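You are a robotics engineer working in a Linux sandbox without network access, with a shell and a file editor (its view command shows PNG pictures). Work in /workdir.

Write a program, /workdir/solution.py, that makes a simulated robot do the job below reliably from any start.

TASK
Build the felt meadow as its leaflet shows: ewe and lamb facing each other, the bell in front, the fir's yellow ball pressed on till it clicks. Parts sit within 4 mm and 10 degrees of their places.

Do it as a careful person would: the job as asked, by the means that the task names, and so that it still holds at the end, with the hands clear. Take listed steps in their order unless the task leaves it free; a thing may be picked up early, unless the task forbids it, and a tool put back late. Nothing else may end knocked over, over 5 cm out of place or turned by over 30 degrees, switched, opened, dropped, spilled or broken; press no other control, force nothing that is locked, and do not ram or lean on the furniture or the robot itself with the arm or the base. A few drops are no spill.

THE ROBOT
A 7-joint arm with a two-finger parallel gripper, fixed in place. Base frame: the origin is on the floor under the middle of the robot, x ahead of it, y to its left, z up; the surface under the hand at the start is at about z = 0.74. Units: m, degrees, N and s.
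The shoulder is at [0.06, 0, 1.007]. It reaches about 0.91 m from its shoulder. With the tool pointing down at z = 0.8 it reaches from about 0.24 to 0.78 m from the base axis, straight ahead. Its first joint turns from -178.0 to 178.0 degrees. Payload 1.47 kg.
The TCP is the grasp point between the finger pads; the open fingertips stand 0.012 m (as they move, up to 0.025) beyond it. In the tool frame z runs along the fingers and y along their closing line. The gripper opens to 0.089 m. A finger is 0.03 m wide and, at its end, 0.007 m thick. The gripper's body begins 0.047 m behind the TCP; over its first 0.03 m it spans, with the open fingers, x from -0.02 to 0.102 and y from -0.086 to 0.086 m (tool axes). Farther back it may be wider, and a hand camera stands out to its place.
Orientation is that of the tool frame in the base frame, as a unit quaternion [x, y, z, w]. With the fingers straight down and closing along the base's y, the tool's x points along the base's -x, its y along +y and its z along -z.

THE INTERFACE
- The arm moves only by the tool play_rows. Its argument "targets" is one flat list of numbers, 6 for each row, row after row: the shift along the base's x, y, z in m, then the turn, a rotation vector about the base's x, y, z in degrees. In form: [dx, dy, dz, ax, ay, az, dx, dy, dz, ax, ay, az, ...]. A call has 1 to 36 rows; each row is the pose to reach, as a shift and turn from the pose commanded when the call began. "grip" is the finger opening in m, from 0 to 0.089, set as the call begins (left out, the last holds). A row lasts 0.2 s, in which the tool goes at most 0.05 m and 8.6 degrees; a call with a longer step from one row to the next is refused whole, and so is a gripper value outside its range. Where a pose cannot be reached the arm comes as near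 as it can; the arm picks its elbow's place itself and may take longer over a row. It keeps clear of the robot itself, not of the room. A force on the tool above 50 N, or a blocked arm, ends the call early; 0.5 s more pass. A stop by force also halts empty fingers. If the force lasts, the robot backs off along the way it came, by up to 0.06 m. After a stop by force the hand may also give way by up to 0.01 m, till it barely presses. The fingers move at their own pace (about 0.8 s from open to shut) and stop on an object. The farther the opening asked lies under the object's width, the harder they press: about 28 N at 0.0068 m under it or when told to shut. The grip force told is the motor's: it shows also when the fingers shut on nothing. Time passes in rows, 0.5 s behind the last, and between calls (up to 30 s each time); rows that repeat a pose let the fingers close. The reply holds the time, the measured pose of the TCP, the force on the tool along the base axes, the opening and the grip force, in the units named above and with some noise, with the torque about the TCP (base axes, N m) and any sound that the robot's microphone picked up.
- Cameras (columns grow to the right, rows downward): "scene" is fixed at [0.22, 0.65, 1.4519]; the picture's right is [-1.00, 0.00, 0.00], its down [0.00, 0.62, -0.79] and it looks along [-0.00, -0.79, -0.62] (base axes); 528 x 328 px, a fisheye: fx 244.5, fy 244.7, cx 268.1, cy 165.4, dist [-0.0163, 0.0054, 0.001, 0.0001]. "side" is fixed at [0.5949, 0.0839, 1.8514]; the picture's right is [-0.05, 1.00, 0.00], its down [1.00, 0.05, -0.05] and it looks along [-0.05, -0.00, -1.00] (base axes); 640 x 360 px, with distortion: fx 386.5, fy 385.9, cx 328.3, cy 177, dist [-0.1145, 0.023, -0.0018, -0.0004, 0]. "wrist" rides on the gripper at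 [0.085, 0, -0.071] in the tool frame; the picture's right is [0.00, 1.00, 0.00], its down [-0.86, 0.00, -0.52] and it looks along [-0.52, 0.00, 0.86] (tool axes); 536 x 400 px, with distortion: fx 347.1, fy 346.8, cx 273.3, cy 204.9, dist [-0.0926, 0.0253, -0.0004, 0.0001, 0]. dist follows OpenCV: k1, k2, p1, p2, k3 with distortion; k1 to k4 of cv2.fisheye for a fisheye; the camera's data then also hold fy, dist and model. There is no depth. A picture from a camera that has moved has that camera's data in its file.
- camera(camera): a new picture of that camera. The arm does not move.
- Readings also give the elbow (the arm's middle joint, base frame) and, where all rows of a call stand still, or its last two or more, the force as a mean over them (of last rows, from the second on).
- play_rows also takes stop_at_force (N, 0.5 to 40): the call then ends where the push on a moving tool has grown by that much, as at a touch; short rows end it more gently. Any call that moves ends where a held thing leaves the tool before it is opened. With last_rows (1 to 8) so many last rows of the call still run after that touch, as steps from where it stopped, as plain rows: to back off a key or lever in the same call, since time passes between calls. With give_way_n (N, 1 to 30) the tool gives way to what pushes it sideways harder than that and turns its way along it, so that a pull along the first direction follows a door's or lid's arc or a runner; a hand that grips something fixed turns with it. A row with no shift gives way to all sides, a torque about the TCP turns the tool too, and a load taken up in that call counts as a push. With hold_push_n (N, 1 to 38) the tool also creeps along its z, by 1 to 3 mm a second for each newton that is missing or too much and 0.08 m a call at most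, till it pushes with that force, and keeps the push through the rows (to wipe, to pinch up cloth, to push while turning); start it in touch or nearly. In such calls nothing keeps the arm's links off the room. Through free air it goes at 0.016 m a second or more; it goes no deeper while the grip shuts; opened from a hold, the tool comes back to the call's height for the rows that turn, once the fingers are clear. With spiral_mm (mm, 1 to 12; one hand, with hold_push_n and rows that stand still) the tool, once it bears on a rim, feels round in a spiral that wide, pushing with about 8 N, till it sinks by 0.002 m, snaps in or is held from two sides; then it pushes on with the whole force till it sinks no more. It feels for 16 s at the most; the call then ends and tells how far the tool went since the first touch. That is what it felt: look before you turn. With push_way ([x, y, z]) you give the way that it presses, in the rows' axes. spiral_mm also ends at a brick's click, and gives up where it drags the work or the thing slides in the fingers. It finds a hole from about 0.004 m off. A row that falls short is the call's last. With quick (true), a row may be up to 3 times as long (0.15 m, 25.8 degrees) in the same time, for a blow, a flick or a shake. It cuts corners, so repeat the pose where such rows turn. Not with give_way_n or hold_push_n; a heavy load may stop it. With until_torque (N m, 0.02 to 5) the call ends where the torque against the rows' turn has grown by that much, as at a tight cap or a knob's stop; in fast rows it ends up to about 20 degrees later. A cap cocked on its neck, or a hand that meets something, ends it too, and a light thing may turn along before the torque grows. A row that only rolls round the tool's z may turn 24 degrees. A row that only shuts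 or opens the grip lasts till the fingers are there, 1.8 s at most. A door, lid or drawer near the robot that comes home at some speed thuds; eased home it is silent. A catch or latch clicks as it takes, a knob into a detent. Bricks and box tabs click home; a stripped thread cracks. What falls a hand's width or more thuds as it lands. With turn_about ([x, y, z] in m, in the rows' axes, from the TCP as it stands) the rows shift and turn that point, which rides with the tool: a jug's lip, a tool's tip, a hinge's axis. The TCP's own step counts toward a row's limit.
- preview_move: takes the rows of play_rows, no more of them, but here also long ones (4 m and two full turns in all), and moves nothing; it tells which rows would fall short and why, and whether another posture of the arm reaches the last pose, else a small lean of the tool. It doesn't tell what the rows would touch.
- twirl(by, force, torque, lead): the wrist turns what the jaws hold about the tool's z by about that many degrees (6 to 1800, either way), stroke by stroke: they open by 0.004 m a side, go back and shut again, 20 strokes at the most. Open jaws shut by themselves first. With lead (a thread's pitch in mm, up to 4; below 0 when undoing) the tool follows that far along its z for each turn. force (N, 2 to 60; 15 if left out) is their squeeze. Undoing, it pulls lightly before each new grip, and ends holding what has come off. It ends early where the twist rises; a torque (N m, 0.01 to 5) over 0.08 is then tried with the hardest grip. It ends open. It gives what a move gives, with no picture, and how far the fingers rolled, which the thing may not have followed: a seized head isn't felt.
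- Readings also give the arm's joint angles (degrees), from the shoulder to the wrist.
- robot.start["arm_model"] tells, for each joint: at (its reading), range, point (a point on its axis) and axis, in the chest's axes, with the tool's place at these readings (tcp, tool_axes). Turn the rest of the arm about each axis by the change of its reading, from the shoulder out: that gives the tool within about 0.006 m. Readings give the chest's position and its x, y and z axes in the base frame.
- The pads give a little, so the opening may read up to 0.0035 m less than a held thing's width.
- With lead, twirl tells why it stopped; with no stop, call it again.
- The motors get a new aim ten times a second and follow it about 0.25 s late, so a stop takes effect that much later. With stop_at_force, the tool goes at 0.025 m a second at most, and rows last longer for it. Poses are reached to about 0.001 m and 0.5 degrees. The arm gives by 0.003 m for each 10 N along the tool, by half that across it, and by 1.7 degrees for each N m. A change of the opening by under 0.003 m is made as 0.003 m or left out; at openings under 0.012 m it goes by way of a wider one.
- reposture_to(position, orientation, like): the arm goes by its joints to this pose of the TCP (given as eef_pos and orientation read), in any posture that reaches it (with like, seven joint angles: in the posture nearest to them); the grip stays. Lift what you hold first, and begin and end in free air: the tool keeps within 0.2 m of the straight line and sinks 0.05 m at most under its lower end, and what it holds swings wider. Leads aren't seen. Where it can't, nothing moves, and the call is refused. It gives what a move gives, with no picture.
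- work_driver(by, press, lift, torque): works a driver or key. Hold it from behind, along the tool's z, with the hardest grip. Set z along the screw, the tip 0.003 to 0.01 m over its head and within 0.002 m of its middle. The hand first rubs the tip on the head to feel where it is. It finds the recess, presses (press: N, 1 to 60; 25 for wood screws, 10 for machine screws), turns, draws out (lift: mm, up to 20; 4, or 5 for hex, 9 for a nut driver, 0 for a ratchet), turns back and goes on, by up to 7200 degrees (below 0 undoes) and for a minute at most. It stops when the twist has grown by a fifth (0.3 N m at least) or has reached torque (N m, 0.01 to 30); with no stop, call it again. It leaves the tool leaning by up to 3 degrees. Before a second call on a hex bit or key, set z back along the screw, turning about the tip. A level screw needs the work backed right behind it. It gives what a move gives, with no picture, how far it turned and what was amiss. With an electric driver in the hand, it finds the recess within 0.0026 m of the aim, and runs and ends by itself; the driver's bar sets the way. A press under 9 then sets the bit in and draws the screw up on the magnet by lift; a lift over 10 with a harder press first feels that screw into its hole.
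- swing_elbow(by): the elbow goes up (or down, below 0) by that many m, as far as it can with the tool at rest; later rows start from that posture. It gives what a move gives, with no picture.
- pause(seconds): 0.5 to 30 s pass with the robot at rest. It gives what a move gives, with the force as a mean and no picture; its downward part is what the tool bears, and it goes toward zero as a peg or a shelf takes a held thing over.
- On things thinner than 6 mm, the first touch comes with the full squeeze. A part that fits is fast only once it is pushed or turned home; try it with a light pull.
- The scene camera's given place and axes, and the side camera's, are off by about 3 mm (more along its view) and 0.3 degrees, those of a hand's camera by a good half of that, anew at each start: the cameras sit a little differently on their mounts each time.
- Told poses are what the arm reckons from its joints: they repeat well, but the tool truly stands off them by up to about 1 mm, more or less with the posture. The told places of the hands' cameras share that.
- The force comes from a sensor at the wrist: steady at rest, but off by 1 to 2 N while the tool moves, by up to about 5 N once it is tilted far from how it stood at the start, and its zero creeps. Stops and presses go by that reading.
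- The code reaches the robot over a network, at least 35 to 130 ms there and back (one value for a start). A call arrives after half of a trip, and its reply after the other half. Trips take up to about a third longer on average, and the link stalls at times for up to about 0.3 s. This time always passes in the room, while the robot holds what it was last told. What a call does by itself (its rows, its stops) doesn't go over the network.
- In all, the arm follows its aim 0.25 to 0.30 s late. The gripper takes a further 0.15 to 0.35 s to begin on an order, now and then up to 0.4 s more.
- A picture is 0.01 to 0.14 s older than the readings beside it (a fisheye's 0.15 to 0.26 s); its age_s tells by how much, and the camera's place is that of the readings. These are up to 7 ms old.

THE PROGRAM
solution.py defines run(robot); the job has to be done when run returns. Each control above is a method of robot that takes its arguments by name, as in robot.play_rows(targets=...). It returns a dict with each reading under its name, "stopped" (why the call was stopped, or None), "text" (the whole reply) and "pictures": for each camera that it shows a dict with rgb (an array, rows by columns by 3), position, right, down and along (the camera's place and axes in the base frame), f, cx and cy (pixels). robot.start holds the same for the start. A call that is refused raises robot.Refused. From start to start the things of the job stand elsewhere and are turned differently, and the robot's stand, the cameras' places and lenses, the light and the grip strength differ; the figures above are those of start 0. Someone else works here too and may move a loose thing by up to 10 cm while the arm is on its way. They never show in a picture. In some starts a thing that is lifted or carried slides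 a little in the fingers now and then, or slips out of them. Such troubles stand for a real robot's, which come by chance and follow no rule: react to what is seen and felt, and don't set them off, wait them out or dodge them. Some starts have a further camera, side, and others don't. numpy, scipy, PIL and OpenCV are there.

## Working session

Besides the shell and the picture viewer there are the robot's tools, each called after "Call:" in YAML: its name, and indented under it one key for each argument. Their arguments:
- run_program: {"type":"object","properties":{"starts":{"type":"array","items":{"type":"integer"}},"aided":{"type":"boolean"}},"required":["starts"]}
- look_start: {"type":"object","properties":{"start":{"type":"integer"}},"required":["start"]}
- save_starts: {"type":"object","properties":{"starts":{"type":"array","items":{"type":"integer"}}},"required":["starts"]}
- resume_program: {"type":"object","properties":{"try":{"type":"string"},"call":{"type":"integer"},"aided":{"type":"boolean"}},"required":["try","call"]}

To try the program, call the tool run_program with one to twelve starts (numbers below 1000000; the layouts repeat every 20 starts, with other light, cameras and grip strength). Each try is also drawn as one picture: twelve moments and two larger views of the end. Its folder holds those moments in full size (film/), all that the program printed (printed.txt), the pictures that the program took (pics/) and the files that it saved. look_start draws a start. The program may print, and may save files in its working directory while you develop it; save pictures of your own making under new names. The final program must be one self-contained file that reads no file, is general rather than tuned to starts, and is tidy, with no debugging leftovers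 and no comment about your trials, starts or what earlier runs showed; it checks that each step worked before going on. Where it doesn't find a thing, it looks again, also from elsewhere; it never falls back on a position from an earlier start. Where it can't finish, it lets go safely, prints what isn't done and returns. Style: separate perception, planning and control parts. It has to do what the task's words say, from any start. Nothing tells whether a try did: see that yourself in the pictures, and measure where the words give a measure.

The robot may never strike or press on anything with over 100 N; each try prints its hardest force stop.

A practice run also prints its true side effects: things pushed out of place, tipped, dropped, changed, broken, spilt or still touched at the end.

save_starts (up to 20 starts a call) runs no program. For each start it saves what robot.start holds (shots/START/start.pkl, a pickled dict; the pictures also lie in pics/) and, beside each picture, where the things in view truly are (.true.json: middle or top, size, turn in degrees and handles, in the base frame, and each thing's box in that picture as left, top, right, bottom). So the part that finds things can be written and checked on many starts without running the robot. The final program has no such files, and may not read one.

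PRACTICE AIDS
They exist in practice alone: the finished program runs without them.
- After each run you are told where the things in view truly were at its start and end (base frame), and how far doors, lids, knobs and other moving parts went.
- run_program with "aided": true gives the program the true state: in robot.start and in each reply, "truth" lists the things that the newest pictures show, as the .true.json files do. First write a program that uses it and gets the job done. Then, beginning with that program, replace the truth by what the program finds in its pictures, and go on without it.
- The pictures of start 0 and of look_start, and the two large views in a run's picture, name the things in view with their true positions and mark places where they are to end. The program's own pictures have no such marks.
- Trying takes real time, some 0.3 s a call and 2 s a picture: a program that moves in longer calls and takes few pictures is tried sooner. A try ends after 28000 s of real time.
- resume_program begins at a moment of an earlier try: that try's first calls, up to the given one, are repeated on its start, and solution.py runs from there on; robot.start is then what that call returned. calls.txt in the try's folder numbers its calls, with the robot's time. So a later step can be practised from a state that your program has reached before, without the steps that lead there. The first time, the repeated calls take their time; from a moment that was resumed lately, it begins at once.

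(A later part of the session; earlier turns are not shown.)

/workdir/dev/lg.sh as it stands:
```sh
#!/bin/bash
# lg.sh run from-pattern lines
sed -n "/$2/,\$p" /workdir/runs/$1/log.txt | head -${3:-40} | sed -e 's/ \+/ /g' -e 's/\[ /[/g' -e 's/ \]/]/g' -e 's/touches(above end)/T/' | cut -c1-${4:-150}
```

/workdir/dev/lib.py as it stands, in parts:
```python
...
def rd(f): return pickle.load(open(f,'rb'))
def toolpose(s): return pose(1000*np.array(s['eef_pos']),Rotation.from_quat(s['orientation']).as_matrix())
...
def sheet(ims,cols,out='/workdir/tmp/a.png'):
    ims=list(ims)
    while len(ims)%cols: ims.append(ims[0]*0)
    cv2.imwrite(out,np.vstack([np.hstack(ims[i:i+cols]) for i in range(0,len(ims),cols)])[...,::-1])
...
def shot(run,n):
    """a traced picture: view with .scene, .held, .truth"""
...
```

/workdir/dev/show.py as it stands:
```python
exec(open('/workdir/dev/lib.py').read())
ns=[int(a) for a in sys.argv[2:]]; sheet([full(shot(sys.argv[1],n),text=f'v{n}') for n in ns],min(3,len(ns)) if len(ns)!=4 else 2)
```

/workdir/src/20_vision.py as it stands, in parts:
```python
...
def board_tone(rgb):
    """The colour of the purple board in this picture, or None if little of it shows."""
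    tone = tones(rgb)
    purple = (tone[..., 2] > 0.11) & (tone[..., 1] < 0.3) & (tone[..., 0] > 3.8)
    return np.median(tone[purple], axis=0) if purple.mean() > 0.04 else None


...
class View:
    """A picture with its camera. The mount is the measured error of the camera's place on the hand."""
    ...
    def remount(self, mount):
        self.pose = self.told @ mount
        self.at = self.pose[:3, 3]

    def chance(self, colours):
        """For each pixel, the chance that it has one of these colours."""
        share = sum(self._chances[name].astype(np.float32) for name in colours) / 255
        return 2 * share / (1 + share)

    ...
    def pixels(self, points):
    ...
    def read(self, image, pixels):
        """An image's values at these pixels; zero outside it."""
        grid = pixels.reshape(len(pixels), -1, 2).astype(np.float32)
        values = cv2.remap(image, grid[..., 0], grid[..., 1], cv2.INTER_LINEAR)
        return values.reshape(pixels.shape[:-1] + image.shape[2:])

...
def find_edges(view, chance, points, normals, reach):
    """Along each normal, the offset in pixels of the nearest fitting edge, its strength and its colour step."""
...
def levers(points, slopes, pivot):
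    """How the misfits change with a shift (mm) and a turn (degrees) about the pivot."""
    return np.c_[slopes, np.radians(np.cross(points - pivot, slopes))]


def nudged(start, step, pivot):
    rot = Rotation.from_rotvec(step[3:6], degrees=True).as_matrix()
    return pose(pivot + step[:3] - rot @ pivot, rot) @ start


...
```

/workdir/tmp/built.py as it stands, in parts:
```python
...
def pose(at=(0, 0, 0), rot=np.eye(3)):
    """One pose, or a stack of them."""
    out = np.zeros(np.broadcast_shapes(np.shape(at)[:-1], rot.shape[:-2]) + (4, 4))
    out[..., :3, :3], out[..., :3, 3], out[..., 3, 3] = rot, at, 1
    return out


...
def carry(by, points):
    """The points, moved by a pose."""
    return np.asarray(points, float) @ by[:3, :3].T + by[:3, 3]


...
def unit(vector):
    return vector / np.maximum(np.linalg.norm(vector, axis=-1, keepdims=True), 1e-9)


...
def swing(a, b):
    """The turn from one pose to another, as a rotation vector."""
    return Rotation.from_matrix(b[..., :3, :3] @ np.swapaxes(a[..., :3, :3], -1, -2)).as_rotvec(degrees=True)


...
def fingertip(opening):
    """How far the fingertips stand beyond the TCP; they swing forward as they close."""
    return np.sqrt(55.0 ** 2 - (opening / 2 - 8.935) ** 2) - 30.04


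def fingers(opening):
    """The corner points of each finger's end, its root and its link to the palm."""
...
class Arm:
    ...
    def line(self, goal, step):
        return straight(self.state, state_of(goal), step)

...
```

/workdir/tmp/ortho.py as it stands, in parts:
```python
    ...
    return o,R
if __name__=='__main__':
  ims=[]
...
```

```bash
cd /workdir && dev/lg.sh 020_start29 "seated lamb's body" 60 190; cat runs/020_start29/printed.txt | tail -20; grep -n "limit\|blocked\|left the" runs/020_start29/calls.txt | head
```

```text
[459s c292] v43 seated lamb's body [0.6 -1.2 1.6] m0.97/0.94/0.84 TRUE[1.1 1.2 -0.7] tilt0 yaw0
[463s c294] v44 update tail pompom True d[0.1 -0.3 0.] tilt0 m1.00/0.99/0.94 TRUE[0.8 1.2 1.] tilt0
[465s c296] v45 update tail pompom True d[-0. -0.5 0.] tilt0 m1.00/0.99/0.87 m1.00/0.99/0.96 TRUE[0.9 1.7 1.] tilt0
Trouble with the tail pompom: stopped in row 1: the held thing left the tool; the commanded pose is now the measured one
[479s c305] v46 update tail pompom True d[-6.1 23.3 3.6] tilt36 m1.00/0.89/0.92 TRUE[0.9 1.3 -2.6] tilt168
[482s c307] v47 update tail pompom True d[-0.4 0.7 -3.6] tilt0 m1.00/0.83/0.67 m1.00/0.89/0.87 TRUE[1.4 0.6 1.] tilt168
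[492s c313] TAKE tail pompom h0 at[0. 0. 22.] ang[71.3 0. 0.] w15.1 gf2.3
[495s c315] v48 held d[-0.2 0.4 -0.5] r[0. -0. -0.] m0.84/0.20/0.37 TRUE[0.1 -0.4 -0.1] tilt171
Trouble with the tail pompom: the tail pompom is not in the hand as planned
[502s c320] PARKED
[508s c323] v49 update tail pompom True d[9.1 4.6 -19.] tilt68 m1.00/0.92/0.98 TRUE[-2.1 0.4 -1.9] tilt127
[512s c325] v50 update tail pompom True d[-2.9 -0.7 -2.9] tilt0 m1.00/0.89/0.80 m1.00/0.91/0.89 TRUE[0.8 1. 1.] tilt127
[524s c332] TAKE tail pompom h0 at[0. 0. 22.] ang[19.9 0. -0.] w14.8 gf2.3
[526s c334] v51 held d[-0.3 0.5 -1.3] r[0. 0. -0.] m0.80/0.07/0.43 TRUE[-0.5 0.4 0.6] tilt138
Trouble with the tail pompom: the tail pompom is not in the hand as planned
[539s c342] HEARD : thud
[545s c347] v54 update tail pompom True d[-1. -0.2 0.] tilt0 m1.00/0.90/0.92 TRUE[1.9 1.2 1.] tilt168
[549s c349] v55 update tail pompom True d[0.2 1.3 0.] tilt0 m1.00/0.85/0.57 m1.00/0.81/0.86 TRUE[1.7 -0.1 1.] tilt168
Trouble with the tail pompom: stopped in row 3: the held thing left the tool; the commanded pose is now the measured one
[570s c363] v58 update tail pompom True d[-0.9 -1. 0.] tilt0 m1.00/0.94/0.90 TRUE[2.2 1.9 1.] tilt168
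[575s c365] v59 update tail pompom False 
Trouble with the tail pompom: the tail pompom is not where it was
[580s c368] v60 update tail pompom True d[0.4 -1.1 3.2] tilt41 m1.00/0.89/0.97 TRUE[0. 1.1 -2.2] tilt168
[585s c370] v61 update tail pompom False 
Trouble with the tail pompom: the tail pompom is not where it was
[592s c373] v62 update tail pompom True d[2.3 0.7 0.] tilt36 m1.00/0.92/0.96 TRUE[-0.2 0.4 -2.2] tilt168
[598s c375] v63 update tail pompom False 
Trouble with the tail pompom: the tail pompom is not where it was
[603s c378] v64 update tail pompom True d[0.6 -0.5 -0.3] tilt52 m1.00/0.90/0.97 TRUE[0.9 3.1 -2.1] tilt168
[606s c380] v65 update tail pompom True d[-0.3 3.5 -3.1] tilt0 m1.00/0.88/0.84 m1.00/0.85/0.88 TRUE[1.1 -0.4 1.] tilt168
[616s c386] TAKE tail pompom h0 at[-4. 0. 20.7] ang[69.6 -0. 0.] w15.6 gf1.9
[619s c388] v66 held d[-0.4 0.3 -0.6] r[0. 0. -0.] m0.82/0.07/0.43 TRUE[0. -0.4 0.3] tilt168
Trouble with the tail pompom: the tail pompom is not in the hand as planned
[628s c393] PARKED
[632s c396] v67 update tail pompom True d[0.3 -1.1 3.6] tilt46 m1.00/0.87/0.96 TRUE[0.1 2.3 -2.1] tilt168
[635s c398] v68 update tail pompom True d[0.3 0.2 0.] tilt49 m1.00/0.87/0.96 m1.00/0.86/0.96 TRUE[-0.2 2.1 -2.2] tilt168
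[646s c405] TAKE tail pompom h0 at[-8. 0. 22.] ang[-23. -3.7 -9.6] w15.1 gf1.5
[654s c409] PARKED
Not done: tail pompom, collar, ewe's head, lamb's head, trunk, largest tier, large tier, small tier, smallest tier, yellow ball
[654s c409] END cpu 47
Trouble with the tail pompom: stopped in row 1: the held thing left the tool; the commanded pose is now the measured one
Trouble with the tail pompom: the tail pompom is not in the hand as planned
Trouble with the tail pompom: the tail pompom is not in the hand as planned
Trouble with the tail pompom: stopped in row 3: the held thing left the tool; the commanded pose is now the measured one
Trouble with the tail pompom: the tail pompom is not where it was
Trouble with the tail pompom: the tail pompom is not where it was
Trouble with the tail pompom: the tail pompom is not where it was
Trouble with the tail pompom: the tail pompom is not in the hand as planned
Not done: tail pompom, collar, ewe's head, lamb's head, trunk, largest tier, large tier, small tier, smallest tier, yellow ball
[654s c409] END cpu 47
```

```bash
cd /workdir && dev/lg.sh 020_start69 "seated lamb's body" 40 190; echo; dev/lg.sh 020_start16 "stock" 3 400; grep -n "lamb\|Trouble" runs/020_start16/log.txt | sed -e 's/ \+/ /g' | cut -c1-190 | head -60
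```

```text
[430s c287] v43 seated lamb's body [0.9 -1. 1.7] m0.96/0.88/0.85 TRUE[-0.2 1.9 -1.] tilt0 yaw0
[433s c289] v44 update tail pompom True d[-0. -0. 0.] tilt0 m1.00/1.00/0.92 TRUE[-0.9 1.7 0.6] tilt0
[436s c291] v45 update tail pompom True d[-0.3 0.4 0.] tilt0 m1.00/0.99/0.82 m1.00/1.00/0.93 TRUE[-0.6 1.3 0.6] tilt0
Trouble with the tail pompom: stopped in row 1: the held thing left the tool; the commanded pose is now the measured one
[452s c302] v46 update tail pompom True d[2.8 -3.5 -0.] tilt0 m1.00/0.98/0.93 TRUE[-0.4 1.8 0.6] tilt0
[453s c304] v47 update tail pompom True d[0.3 0.2 0.] tilt0 m1.00/0.99/0.89 m1.00/0.99/0.93 TRUE[-0.7 1.6 0.6] tilt0
Trouble with the tail pompom: stopped in row 1: the held thing left the tool; the commanded pose is now the measured one
[466s c312] v48 update tail pompom True d[22. 13.4 2.6] tilt79 m1.00/0.92/0.90 TRUE[-1.7 3.2 -2.1] tilt168
[469s c314] v49 update tail pompom True d[-2.3 3.3 -2.6] tilt0 m1.00/0.94/0.54 m1.00/0.95/0.81 TRUE[0.6 -0.2 0.5] tilt168
[478s c320] TAKE tail pompom h0 at[8. 0. 20.7] ang[81.2 7.5 0.] w15.6 gf1.6
[481s c322] v50 held d[-0.1 -0.4 -0.4] r[0. -0. 0.] m0.82/0.70/0.52 TRUE[0.5 0.8 -0.2] tilt167
[481s c322] v50 base d[-1.6 -1. -0.4] r[-0.1 0.7 -0.6] m0.68/0.95/0.91
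Trouble with the tail pompom: stopped in row 7: the held thing left the tool; the commanded pose is now the measured one
[491s c327] HEARD : thud
[501s c332] v53 update tail pompom True d[-1.1 -2.3 0.1] tilt77 m1.00/0.97/0.92 TRUE[0.7 3.5 -2.7] tilt138
[505s c334] v54 update tail pompom True d[-0. 3.1 -3.2] tilt0 m1.00/0.98/0.75 m1.00/0.97/0.85 TRUE[0.7 0.4 0.6] tilt138
Trouble with the tail pompom: there is no way to grip the tail pompom
[512s c337] v55 update tail pompom True d[-1. -1.5 3.4] tilt26 m1.00/0.97/0.90 TRUE[1.6 1.9 -2.9] tilt138
[516s c339] v56 update tail pompom True d[0.6 1.5 -3.4] tilt0 m1.00/0.95/0.71 m1.00/0.97/0.86 TRUE[1. 0.4 0.6] tilt138
Trouble with the tail pompom: there is no way to grip the tail pompom
[523s c342] v57 update tail pompom True d[-1.3 -1.7 3.9] tilt50 m1.00/0.98/0.92 TRUE[2.3 2. -3.3] tilt138
[526s c344] v58 update tail pompom True d[1.6 1.6 -3.9] tilt0 m1.00/0.97/0.75 m1.00/0.97/0.85 TRUE[0.7 0.4 0.6] tilt138
Trouble with the tail pompom: there is no way to grip the tail pompom
[534s c347] v59 update tail pompom True d[-0.9 -2.4 3.7] tilt41 m1.00/0.98/0.91 TRUE[1.7 2.8 -3.2] tilt138
[536s c349] v60 update tail pompom True d[1.9 3.5 -3.7] tilt0 m1.00/0.97/0.75 m0.97/0.98/0.76 TRUE[-0.2 -0.6 0.5] tilt138
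Trouble with the tail pompom: there is no way to grip the tail pompom
[542s c352] v61 update tail pompom True d[-0.3 -2.8 3.6] tilt36 m1.00/0.97/0.91 TRUE[0. 2.2 -3.1] tilt138
[546s c354] v62 update tail pompom True d[-0.7 1.8 -3.6] tilt0 m1.00/0.98/0.74 m1.00/0.97/0.87 TRUE[0.8 0.4 0.6] tilt138
Trouble with the tail pompom: there is no way to grip the tail pompom
[553s c357] v63 update tail pompom True d[-1.5 -1.9 3.8] tilt47 m1.00/0.98/0.91 TRUE[2.3 2.3 -3.3] tilt138
[556s c359] v64 update tail pompom True d[1.5 1.8 -3.8] tilt0 m1.00/0.97/0.72 m1.00/0.98/0.84 TRUE[0.8 0.5 0.6] tilt138
Trouble with the tail pompom: there is no way to grip the tail pompom
Not done: tail pompom, collar, ewe's head, lamb's head, trunk, largest tier, large tier, small tier, smallest tier, yellow ball
[560s c360] END cpu 66

[28s c19] stock ewe's b [-324 123] t0; lamb's [363 -161] t92; largest [311 35] t0; large t [189 -175] t17; ewe's h [-297 24] t0; lamb's [-242 -74] t0; small t [346 139] t0; smalles [202 58] t1; yellow [283 -59] t0; tail po [-304 -94] t0 | on stands 10 mount [1.5 0.1 -2.]
[40s c21] v10 update black leg True d[0.6 0.2 0.] tilt0 m0.91/0.91/0.97 TRUE[-0.9 0.1 -0.4] tilt0
[49s c27] TAKE black leg h0 at[0. 0. 13.8] ang[-50.3 0.2 0.3] w10.7 gf24.6
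1:[28s c19] stock ewe's b [-324 123] t0; lamb's [ 363 -161] t92; largest [311 35] t0; large t [ 189 -175] t17; ewe's h [-297 24] t0; lamb's [-242 -74] t0; small t [346 139] t0; smalles [202 
57:[343s c232] v38 update lamb's body False 
58:Trouble with the lamb's body: the lamb's body is not where it was
59:[358s c239] v41 update lamb's body False 
60:Trouble with the lamb's body: the lamb's body is not where it was
61:[371s c246] v44 update lamb's body True d[-1.7 -0.4 2.4] tilt6 m0.94/0.83/0.42 TRUE[ 1. 1. -1.4] tilt15 yaw6
62:[374s c248] v45 update lamb's body False 
63:Trouble with the lamb's body: the lamb's body is not where it was
64:[400s c265] v53 update lamb's body True d[ 3.2 0.3 -0.2] tilt15 m0.94/0.97/0.85 TRUE[-1.3 1.8 -1.6] tilt15 yaw0
65:[404s c267] v54 update lamb's body False 
66:Trouble with the lamb's body: the lamb's body is not where it was
67:[410s c270] v55 update lamb's body False 
68:Trouble with the lamb's body: the lamb's body is not where it was
69:[434s c287] v63 update lamb's body False 
70:Trouble with the lamb's body: the lamb's body is not where it was
71:[458s c304] v71 update lamb's body False 
72:Trouble with the lamb's body: the lamb's body is not where it was
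73:[482s c321] v79 update lamb's body True d[ 6.2 -2.9 5.4] tilt102 m0.97/0.93/0.41 TRUE[0. 9.2 1. ] tilt15 yaw8
74:[487s c323] v80 update lamb's body False 
75:Trouble with the lamb's body: the lamb's body is not where it was
76:[513s c340] v88 update lamb's body True d[ 3.9 -0.5 -0.6] tilt11 m0.97/0.94/0.57 TRUE[-3.1 0.9 -0.5] tilt15 yaw2
77:[516s c342] v89 update lamb's body True d[-1.4 -0.7 -0.4] tilt15 m0.97/0.95/0.56 m0.95/0.92/0.70 TRUE[-2. 1.9 -0.1] tilt15 yaw0
78:[529s c350] TAKE lamb's body h0 at[ 0. 0. 12.8] ang[-13.9 1.2 -12.6] w40.0 gf24.4
80:Not done: lamb's body, tail pompom, collar, ewe's head, lamb's head, trunk, largest tier, large tier, small tier, smallest tier, yellow ball
```

```bash
cd /workdir && sed -n 335,400p runs/020_start29/calls.txt | cut -c1-200 | grep -n -i "stop\|force" | head -20; echo ----; sed -n 340,352p runs/020_start29/calls.txt | cut -c1-250; python dev/show.py 020_start16 38 41 44 45 53 54
```

```text
----
340 535.5 s play_rows
341 537.0 s play_rows
342 538.9 s play_rows
343 539.1 s camera
344 543.0 s play_rows
345 543.1 s camera
346 545.4 s play_rows
347 545.5 s camera
348 548.6 s play_rows
349 548.8 s camera
350 551.1 s play_rows
351 552.2 s play_rows
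352 554.1 s play_rows
```

View /workdir/tmp/a.png

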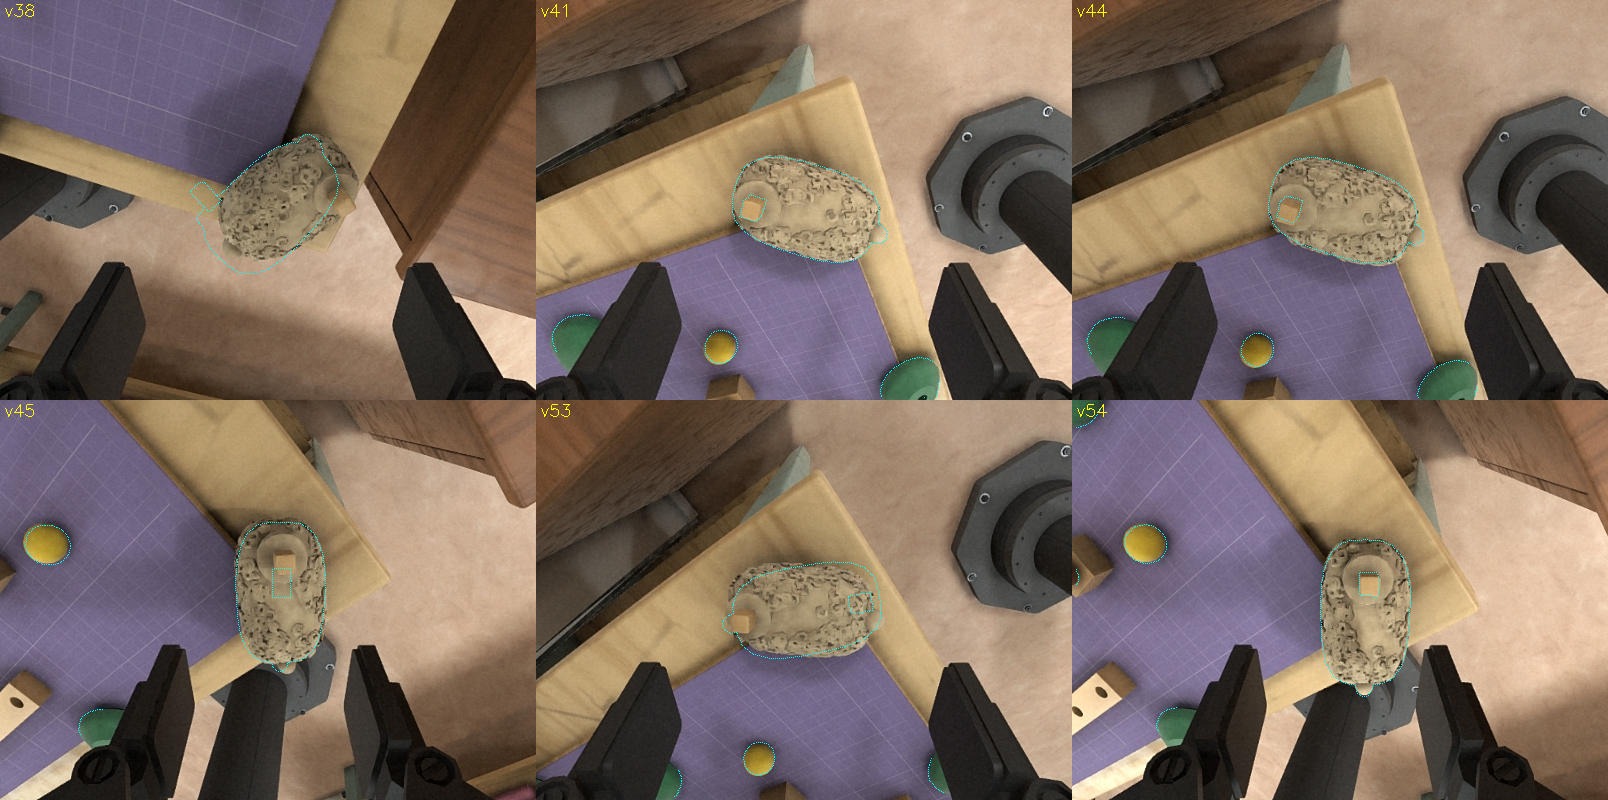

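```bash
cd /workdir && cat > tmp/f1.py <<'E'
exec(open('/workdir/dev/lib.py').read())
ims=[]
for run,n in (('020_start4',8),('020_start16',8),('020_start2',5)):
    v=shot(run,n); op=1000*v.r['state']['grip_width']; print(op, v.r['mount'][:3,3], swing(np.eye(4),v.r['mount']))
    v.remount(np.eye(4))
    for side in (-1,1):
        c=v.pixels(carry(v.tool,[[0,side*(op/2+3),fingertip(op)-12]]))[0]
        sc=3.6; size=500
        im=cv2.warpAffine((255*(v.rgb/255.)**0.55).astype(np.uint8),np.array([[sc,0,size/2-c[0]*sc],[0,sc,size/2-c[1]*sc]]),(size,size),flags=cv2.INTER_CUBIC)
        P=fingers(op)[0 if side<0 else 3]
        for q in v.pixels(carry(v.tool,P)):
            cv2.circle(im,tuple(np.round(size/2+(q-c)*sc).astype(int).tolist()),2,(0,255,255),-1)
        ims.append(im)
sheet(ims[0::2]+ims[1::2],3)
E
python tmp/f1.py
```

```text
88.7 [0. 0. 0.] [0. 0. 0.]
88.7 [0. 0. 0.] [0. 0. 0.]
88.9 [0. 0. 0.] [0. 0. 0.]
```

View /workdir/tmp/a.png

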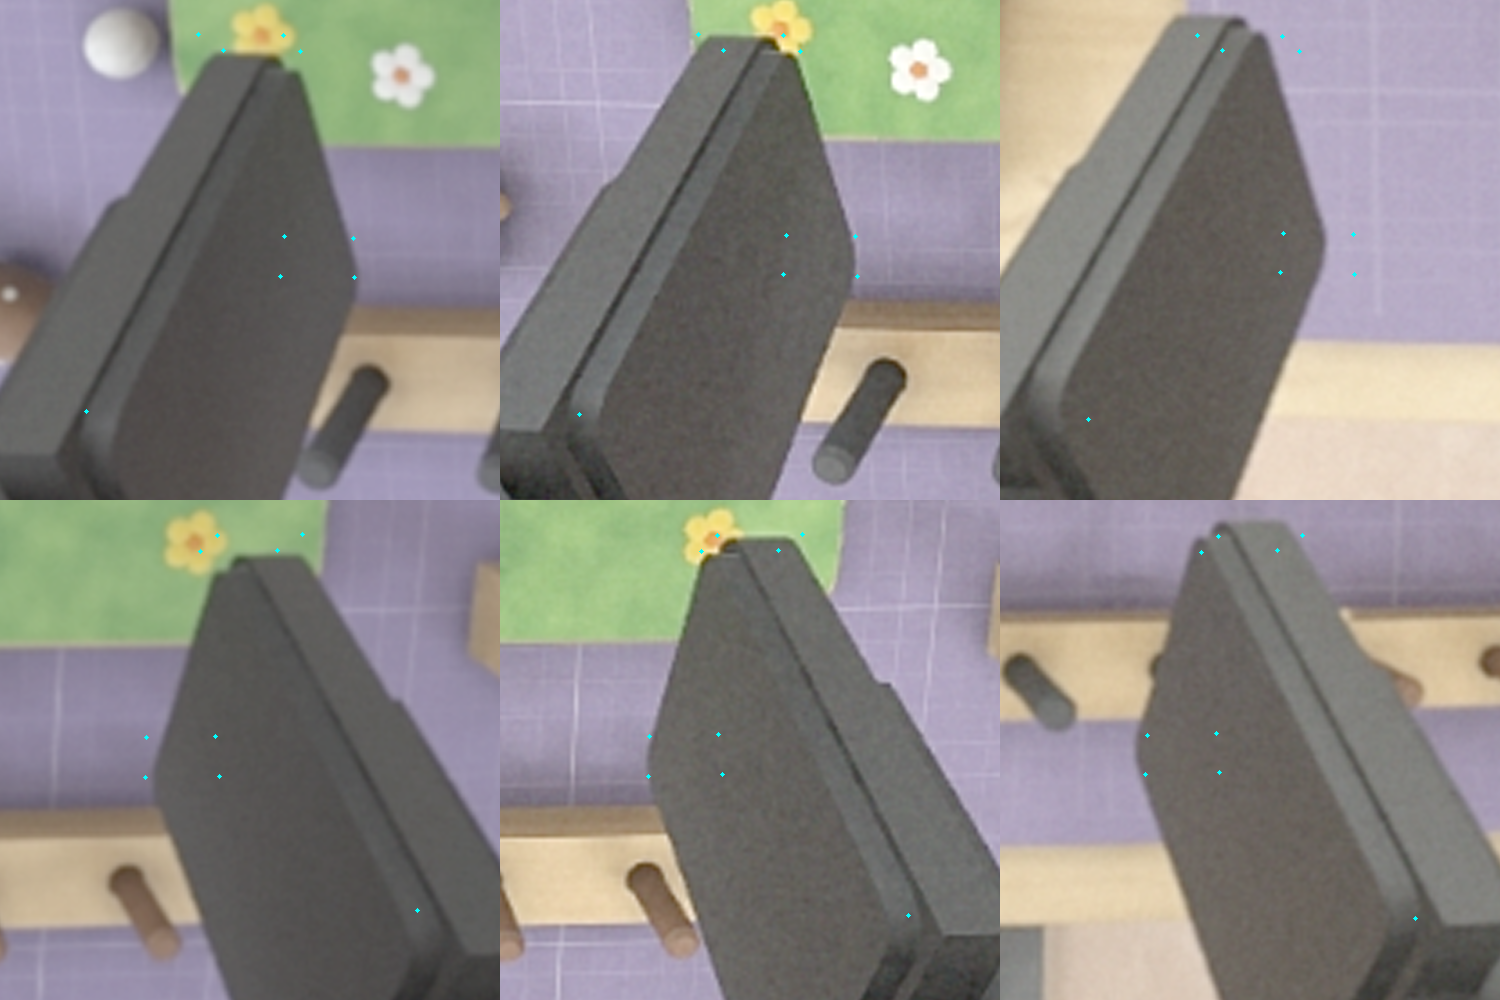

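```bash
cd /workdir && grep -h "mount" runs/020*/log.txt | sed 's/.*mount/mount/' ; cat > tmp/f2.py <<'E'
exec(open('/workdir/dev/lib.py').read())
def segs(op,p):
    y,z=op/2,fingertip(op)
    return [((p[0],y,z-22),(p[0],y,z-5)), ((-10,y,z+p[1]),(10,y,z+p[1])), ((p[4],y+3.2,z+p[2]),(p[4],y+6,z+p[2])), ((15,y+p[3],z-4),(15,y+p[3],z-14))]
def terms(v,p,reach):
    out=[]
    for side in (-1,1):
        for k,(a,b) in enumerate(segs(v.opening,p)):
            P=carry(v.tool,np.linspace(a,b,12)*(1,side,1)); d=unit(np.diff(v.flat(P[[0,-1]])[0],axis=0)); n=np.repeat(d[:,::-1]*(1,-1)*side*-1,len(P),0)
            off,st,_=find_edges(v,v.chance(('dark','shade')),P,n,reach)
            flat,depth=v.flat(P); sl=np.c_[n,-(n*flat).sum(1)]@v.pose[:3,:3].T*v.focal[0]/depth
            out.append((k,side,P,sl,off,st/(1+(off/max(.8,reach/2.5))**2),n))
    return out
V=[]
for d in sorted(glob.glob('/workdir/shots/*/start.pkl')):
    s=rd(d); p=s['pictures']['wrist']; t=board_tone(p['rgb'])
    if t is None: continue
    v=View(p,toolpose(s),1000*s['grip_width'],t,np.eye(4)); v.rgb=p['rgb']; v.tool=toolpose(s); v.opening=1000*s['grip_width']; v.name=d.split('/')[-2]; V.append(v)
print(len(V))
p=np.array([-15,-1,0,7,13.])
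def fit(v,p):
    mount=np.eye(4); moved=np.zeros(6); K=np.diag(1/np.array([2,2,2,.2,.2,.2])**2)
    for reach in (12,6,3,2):
        v.remount(mount); N=K.copy(); b=-K@moved
        T=terms(v,p,reach)
        for k,side,P,sl,off,w,n in T:
            J=-levers(P,sl,v.at)@np.kron(np.eye(2),v.pose[:3,:3]); N+=J.T@(J*w[:,None]); b+=J.T@(off*w)
        st=np.linalg.solve(N,b); mount=mount@nudged(np.eye(4),st,np.zeros(3)); moved+=st
    v.remount(mount); T=terms(v,p,2)
    return moved,np.array([(t[4]*t[5]).sum()/t[5].sum() for t in T]),sum(t[5].sum() for t in T)/96
if __name__=='__main__':
    R=[fit(v,p) for v in V]
    for v,r in zip(V,R): print(v.name,v.opening,r[0],r[1],round(r[2],2))
    ok=[r for r in R if r[2]>.4]; print(len(ok),np.mean([r[0] for r in ok],0),np.std([r[0] for r in ok],0),np.median([r[1] for r in ok],0))
    v=V[0]; im=cv2.resize((255*(v.rgb/255.)**0.55).astype(np.uint8)[200:],None,fx=3,fy=3)
    for t in terms(v,p,2):
        for q,n in zip(v.pixels(t[2]),t[6]):
            a=(q-(0,200)+.5)*3; cv2.line(im,tuple(a.astype(int).tolist()),tuple((a+n*8).astype(int).tolist()),(0,255,255))
    sheet([im],1)
E
python tmp/f2.py
```

```text
mount [ 0.9 -0.3 -2.5]
mount [ 1.5  0.1 -2. ]
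mount [ 2.1 -0.   0.8]
mount [ 0.3 -1.3 -2.9]
mount [-0.1 -1.5 -0.8]
mount [ 0.2 -0.5  0.5]
40
0 88.8 [ 0.13  1.13  2.24 -0.   -0.02 -0.08] [ 0.02  0.57 -0.48  0.06  0.47  0.51 -0.02  0.63] 0.19
1 88.9 [-0.55  1.09 -3.56 -0.04  0.    0.05] [-0.36  0.38 -0.25  0.21 -0.32  0.27 -0.41  0.13] 0.22
10 88.9 [-0.35  2.46  2.3  -0.03 -0.05 -0.11] [ 0.18  0.56 -0.75 -0.91 -0.17  0.84 -0.22  0.31] 0.17
11 88.8 [ 0.78  2.92 -1.64 -0.06 -0.03 -0.13] [-0.5  -0.04 -0.38  0.1   0.1   0.47 -0.03  0.67] 0.19
12 88.9 [-0.06  1.3  -1.97 -0.03 -0.01 -0.05] [-0.21  0.3  -0.34  0.2  -0.29  0.38 -0.22  0.15] 0.22
13 88.8 [ 0.87  0.57  3.31  0.03  0.   -0.1 ] [ 0.54  0.41 -0.48  0.69  0.38  0.45 -0.12  0.55] 0.18
14 88.9 [ 0.68 -2.15 -1.41  0.04  0.09  0.34] [-0.03  0.34  0.33  0.49  0.12  0.62 -0.52  0.14] 0.18
15 88.8 [-0.59  3.44  1.46 -0.05 -0.05 -0.06] [ 0.87  1.12 -0.11 -1.19 -0.05  0.57 -0.18  0.33] 0.17
16 88.7 [ 1.87  0.72  2.27  0.01  0.06 -0.03] [ 0.79  0.21 -0.09  0.87  0.07 -0.03  0.02 -0.5 ] 0.14
17 88.9 [ 2.44  1.06 -0.71 -0.03  0.05 -0.05] [-0.02  0.32 -0.45 -0.02 -1.53 -0.79  0.14  1.88] 0.16
18 88.7 [-0.28  4.34  2.2  -0.06 -0.01  0.01] [ 0.06  0.43 -0.26  0.18  0.24  0.43 -0.47  0.51] 0.21
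19 88.9 [ 0.58  1.87  1.47 -0.02  0.02 -0.02] [-0.07  0.45 -0.37  0.26 -0.21  0.37 -0.22  0.05] 0.21
2 88.9 [ 0.81  2.11  1.96 -0.02  0.02 -0.04] [ 0.16  0.44 -0.42  0.39  0.1   0.52 -0.27  0.31] 0.2
20 88.7 [ 0.88  1.44 -1.33 -0.04 -0.04 -0.27] [-0.55 -0.16 -1.56 -1.42 -0.82  0.14  0.7   0.04] 0.14
21 88.8 [ 0.17  1.66  3.85 -0.01 -0.02 -0.06] [-0.07  0.19 -0.07 -0.19  0.12  0.55 -0.11  0.28] 0.21
22 88.8 [ 1.74  0.23  1.24  0.01  0.02 -0.11] [-0.11  0.6  -0.44  0.12 -0.13  0.31 -0.05  0.34] 0.21
23 88.7 [ 1.89 -0.01 -1.2  -0.    0.03  0.06] [ 0.84  0.76  0.42 -1.25 -0.02  0.23 -0.31  0.24] 0.17
24 88.8 [-0.24  1.22  2.48 -0.    0.03  0.05] [-0.03  0.5  -0.21  0.24  1.5   0.21  0.16 -1.5 ] 0.16
25 88.7 [-1.29  0.67  0.9  -0.   -0.05 -0.15] [ 0.04  0.26 -0.48  0.22 -0.13  0.43 -0.01  0.1 ] 0.22
26 88.7 [-1.98  0.74 -1.03 -0.01  0.05  0.44] [-0.01  0.83  0.44  0.81  0.09  0.1  -0.79 -0.04] 0.17
27 88.7 [ 1.92  1.38 -0.21 -0.02  0.06  0.06] [-0.    0.35 -0.15  0.31 -0.13  0.24 -0.42  0.16] 0.22
28 88.8 [-1.    1.35 -3.72 -0.06  0.05  0.26] [-0.21  0.23  0.24  0.08 -0.21 -0.59 -0.6  -0.19] 0.18
3 88.9 [-0.02 -1.06  0.9   0.03 -0.09 -0.44] [-0.01  0.75 -0.48 -0.07 -0.03  1.23  1.5   0.71] 0.14
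30 88.8 [ 0.79  2.05 -0.87 -0.04  0.04  0.07] [ 0.03  0.51 -0.16  0.49 -0.07  0.38 -0.6   0.23] 0.21
31 88.7 [-0.9   0.2  -1.13 -0.02 -0.   -0.  ] [-0.37  0.57 -0.32  0.17  0.13  0.16  0.09  1.26] 0.18
32 88.8 [-0.18  0.12  1.81 -0.   -0.1  -0.27] [-1.43 -1.02  1.39 -0.52  0.39  0.26  0.71  1.78] 0.12
33 88.7 [-1.24 -0.49  3.94  0.03 -0.07 -0.16] [-0.15  0.23 -0.43 -0.03  0.25  0.76  0.14  0.22] 0.21
34 88.8 [ 2.24  1.39 -2.25 -0.04  0.06  0.09] [ 0.28  0.35  0.07 -0.91 -0.42  0.16 -0.97 -0.01] 0.15
35 88.7 [ 0.87  0.68  0.08 -0.    0.02 -0.01] [ 0.21  0.24 -0.17  0.39  0.03  0.33 -0.22  0.21] 0.22
36 88.7 [ 0.64 -1.2   1.44  0.04  0.01 -0.05] [ 0.24  0.24 -0.17  0.65  0.22  0.42 -0.16  0.31] 0.2
37 88.7 [-0.63  0.62  1.11  0.   -0.02 -0.04] [ 0.08  0.5  -0.16  0.32 -0.15  0.43 -0.18  0.14] 0.21
38 88.8 [ 0.06  1.9   1.27 -0.02 -0.04 -0.17] [ 0.17  0.04 -0.46 -0.01  0.14  0.61  0.05  0.35] 0.21
39 88.8 [ 0.76  1.83  0.18 -0.02  0.   -0.12] [ 0.36  0.48 -0.62  0.67  0.37  0.39 -0.04  0.56] 0.18
4 88.7 [-0.05  1.62  1.25 -0.01 -0.03 -0.09] [ 0.22  0.35 -0.45  0.16  0.29  0.52 -0.09  0.59] 0.2
5 89.0 [-0.3   1.28 -1.57 -0.03  0.   -0.05] [-0.04  0.04 -0.45  0.26 -0.44 -0.2   0.3  -0.37] 0.15
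51 88.9 [-0.87  3.45 -1.2  -0.07 -0.03 -0.01] [-0.25  0.32 -0.45  0.07  0.08  0.44 -0.22  0.42] 0.21
6 88.8 [ 1.85  2.88 -3.18 -0.07  0.04  0.04] [-0.17  0.33 -0.06  0.1  -0.02  0.33 -0.72  0.46] 0.21
7 88.8 [ 1.26 -0.71 -0.49  0.01 -0.03 -0.28] [-0.36  1.2  -1.42  0.03  0.08  0.49  0.22  0.53] 0.18
8 88.8 [-0.09 -1.11 -0.31  0.02  0.04  0.17] [-0.13  0.51 -0.    0.23  0.16  1.08  0.64  0.06] 0.2
9 88.8 [ 0.34  1.61  2.16 -0.02  0.03  0.13] [-0.29  0.61 -0.22  0.06  0.09  0.35 -0.65  0.35] 0.21
0 nan nan nan
numpy/_core/fromnumeric.py:3860: RuntimeWarning: Mean of empty slice.
  return _methods._mean(a, axis=axis, dtype=dtype,
numpy/_core/_methods.py:144: RuntimeWarning: invalid value encountered in scalar divide
  ret = ret.dtype.type(ret / rcount)
numpy/_core/_methods.py:222: RuntimeWarning: Degrees of freedom <= 0 for slice
  ret = _var(a, axis=axis, dtype=dtype, out=out, ddof=ddof,
numpy/_core/_methods.py:180: RuntimeWarning: invalid value encountered in divide
  arrmean = um.true_divide(arrmean, div, out=arrmean,
numpy/_core/_methods.py:214: RuntimeWarning: invalid value encountered in scalar divide
  ret = ret.dtype.type(ret / rcount)
```

View /workdir/tmp/a.png

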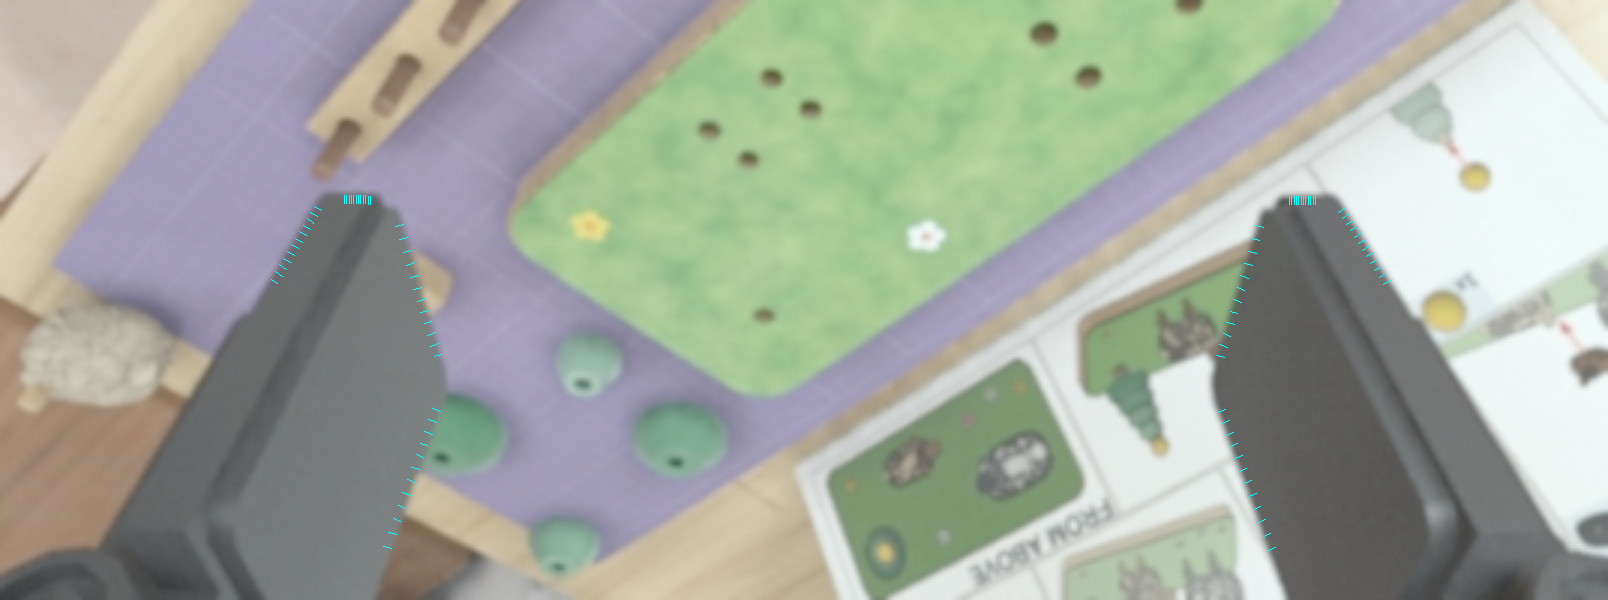

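```bash
cd /workdir && sed -i 's/\*side\*-1,len/*side,len/' tmp/f2.py && cat > tmp/f3.py <<'E'
__name__='x'
exec(open('/workdir/tmp/f2.py').read())
for p in ([-15,-1,0,7,13.],[-15,-1,-.4,7,12.],[-15,-1,-.5,6.8,11.5],[-15.3,-.8,-.5,7,11.5]):
    R=[fit(v,np.array(p)) for v in V]; ok=[r for r in R if r[2]>.5]
    print(p,len(ok),'mean',np.mean([r[0] for r in ok],0),'sd',np.std([r[0] for r in ok],0),'\n   res',np.median([r[1] for r in ok],0),np.std([r[1] for r in ok],0), np.mean([r[2] for r in ok]))
E
python tmp/f3.py
```

```text
40
[-15, -1, 0, 7, 13.0] 39 mean [ 0.33  1.08  0.61  0.   -0.   -0.03] sd [1.2  1.5  1.92 0.03 0.04 0.12] 
   res [ 0.04 -0.32  0.23 -0.21 -0.03 -0.38  0.23 -0.35] [0.19 0.12 0.16 0.2  0.19 0.1  0.15 0.21] 0.8850405134724596
[-15, -1, -0.4, 7, 12.0] 35 mean [ 0.38  1.53 -0.13 -0.02  0.   -0.  ] sd [1.23 1.36 1.86 0.03 0.04 0.09] 
   res [ 0.13 -1.47  0.97 -0.43  0.04 -1.52  0.85 -0.49] [0.16 0.53 0.5  0.26 0.16 0.51 0.57 0.25] 0.607439768639027
[-15, -1, -0.5, 6.8, 11.5] 36 mean [ 0.34  1.8   0.01 -0.04 -0.01 -0.03] sd [1.14 1.2  1.92 0.03 0.04 0.11] 
   res [ 0.29 -1.5   1.21 -0.22  0.13 -1.28  0.96 -0.26] [0.21 0.71 0.75 0.28 0.21 0.65 0.72 0.2 ] 0.60802151266679
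[-15.3, -0.8, -0.5, 7, 11.5] 21 mean [ 0.17  1.5  -0.13 -0.01 -0.01 -0.04] sd [1.22 1.41 2.02 0.02 0.04 0.11] 
   res [-0.05 -1.06  0.38 -0.36 -0.19 -0.93  0.35 -0.73] [0.15 0.85 0.58 0.41 0.26 0.73 0.71 0.28] 0.6087271528490618
```

```bash
cd /workdir && cat > tmp/f3.py <<'E'
__name__='x'
exec(open('/workdir/tmp/f2.py').read())
def ev(p):
    R=[fit(v,np.array(p)) for v in V]; ok=[r for r in R if r[2]>.6]
    m=np.mean([r[0] for r in ok],0); res=np.median([r[1] for r in ok],0); res=(res[:4]+res[4:])/2
    print(np.array(p),len(ok),'mean',m[:3],'sd',np.std([r[0] for r in ok],0)[:3],'res',res, np.mean([r[2] for r in ok]).round(2))
    return np.r_[m[1]/.25,m[2]/.3,res/.1]
p0=np.array([-15,-1,0,7,13.]); p=p0.copy()
for it in range(3):
    r=ev(p); J=np.array([(ev(p+.2*e)-r)/.2 for e in np.eye(5)]).T if it==0 else J
    W=np.diag(1/np.array([1,1,1,.5,1.])**2)
    p=p-np.linalg.solve(J.T@J+W,J.T@r+W@(p-p0))
ev(p)
E
python tmp/f3.py
```

```text
40
[-15.  -1.   0.   7.  13.] 39 mean [0.33 1.08 0.61] sd [1.2  1.5  1.92] res [ 0.   -0.35  0.23 -0.28] 0.89
[-14.8  -1.    0.    7.   13. ] 39 mean [0.35 1.04 0.57] sd [1.2  1.5  1.92] res [ 0.16 -0.4   0.26 -0.18] 0.88
[-15.   -0.8   0.    7.   13. ] 39 mean [0.34 1.06 0.71] sd [1.2  1.5  1.92] res [ 0.03 -0.53  0.31 -0.35] 0.83
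[-15.   -1.    0.2   7.   13. ] 39 mean [0.34 0.99 0.67] sd [1.21 1.51 1.92] res [-0.03 -0.2   0.15 -0.18] 0.93
[-15.   -1.    0.    7.2  13. ] 39 mean [0.33 1.04 0.45] sd [1.2  1.5  1.93] res [-0.14 -0.52  0.32 -0.53] 0.79
[-15.   -1.    0.    7.   13.2] 39 mean [0.34 0.98 0.68] sd [1.22 1.51 1.91] res [-0.03 -0.18  0.14 -0.17] 0.94
[-14.07  -1.21   0.68   7.66  13.57] 39 mean [0.33 0.21 0.13] sd [1.22 1.52 1.92] res [-0.07  0.01  0.01 -0.02] 0.97
[-14.03  -1.21   0.58   7.63  13.64] 39 mean [0.34 0.21 0.14] sd [1.21 1.52 1.92] res [-0.01  0.01 -0.   -0.01] 0.97
[-14.02  -1.2    0.58   7.63  13.64] 39 mean [0.34 0.21 0.15] sd [1.22 1.51 1.92] res [ 0.    0.01 -0.   -0.01] 0.97
```

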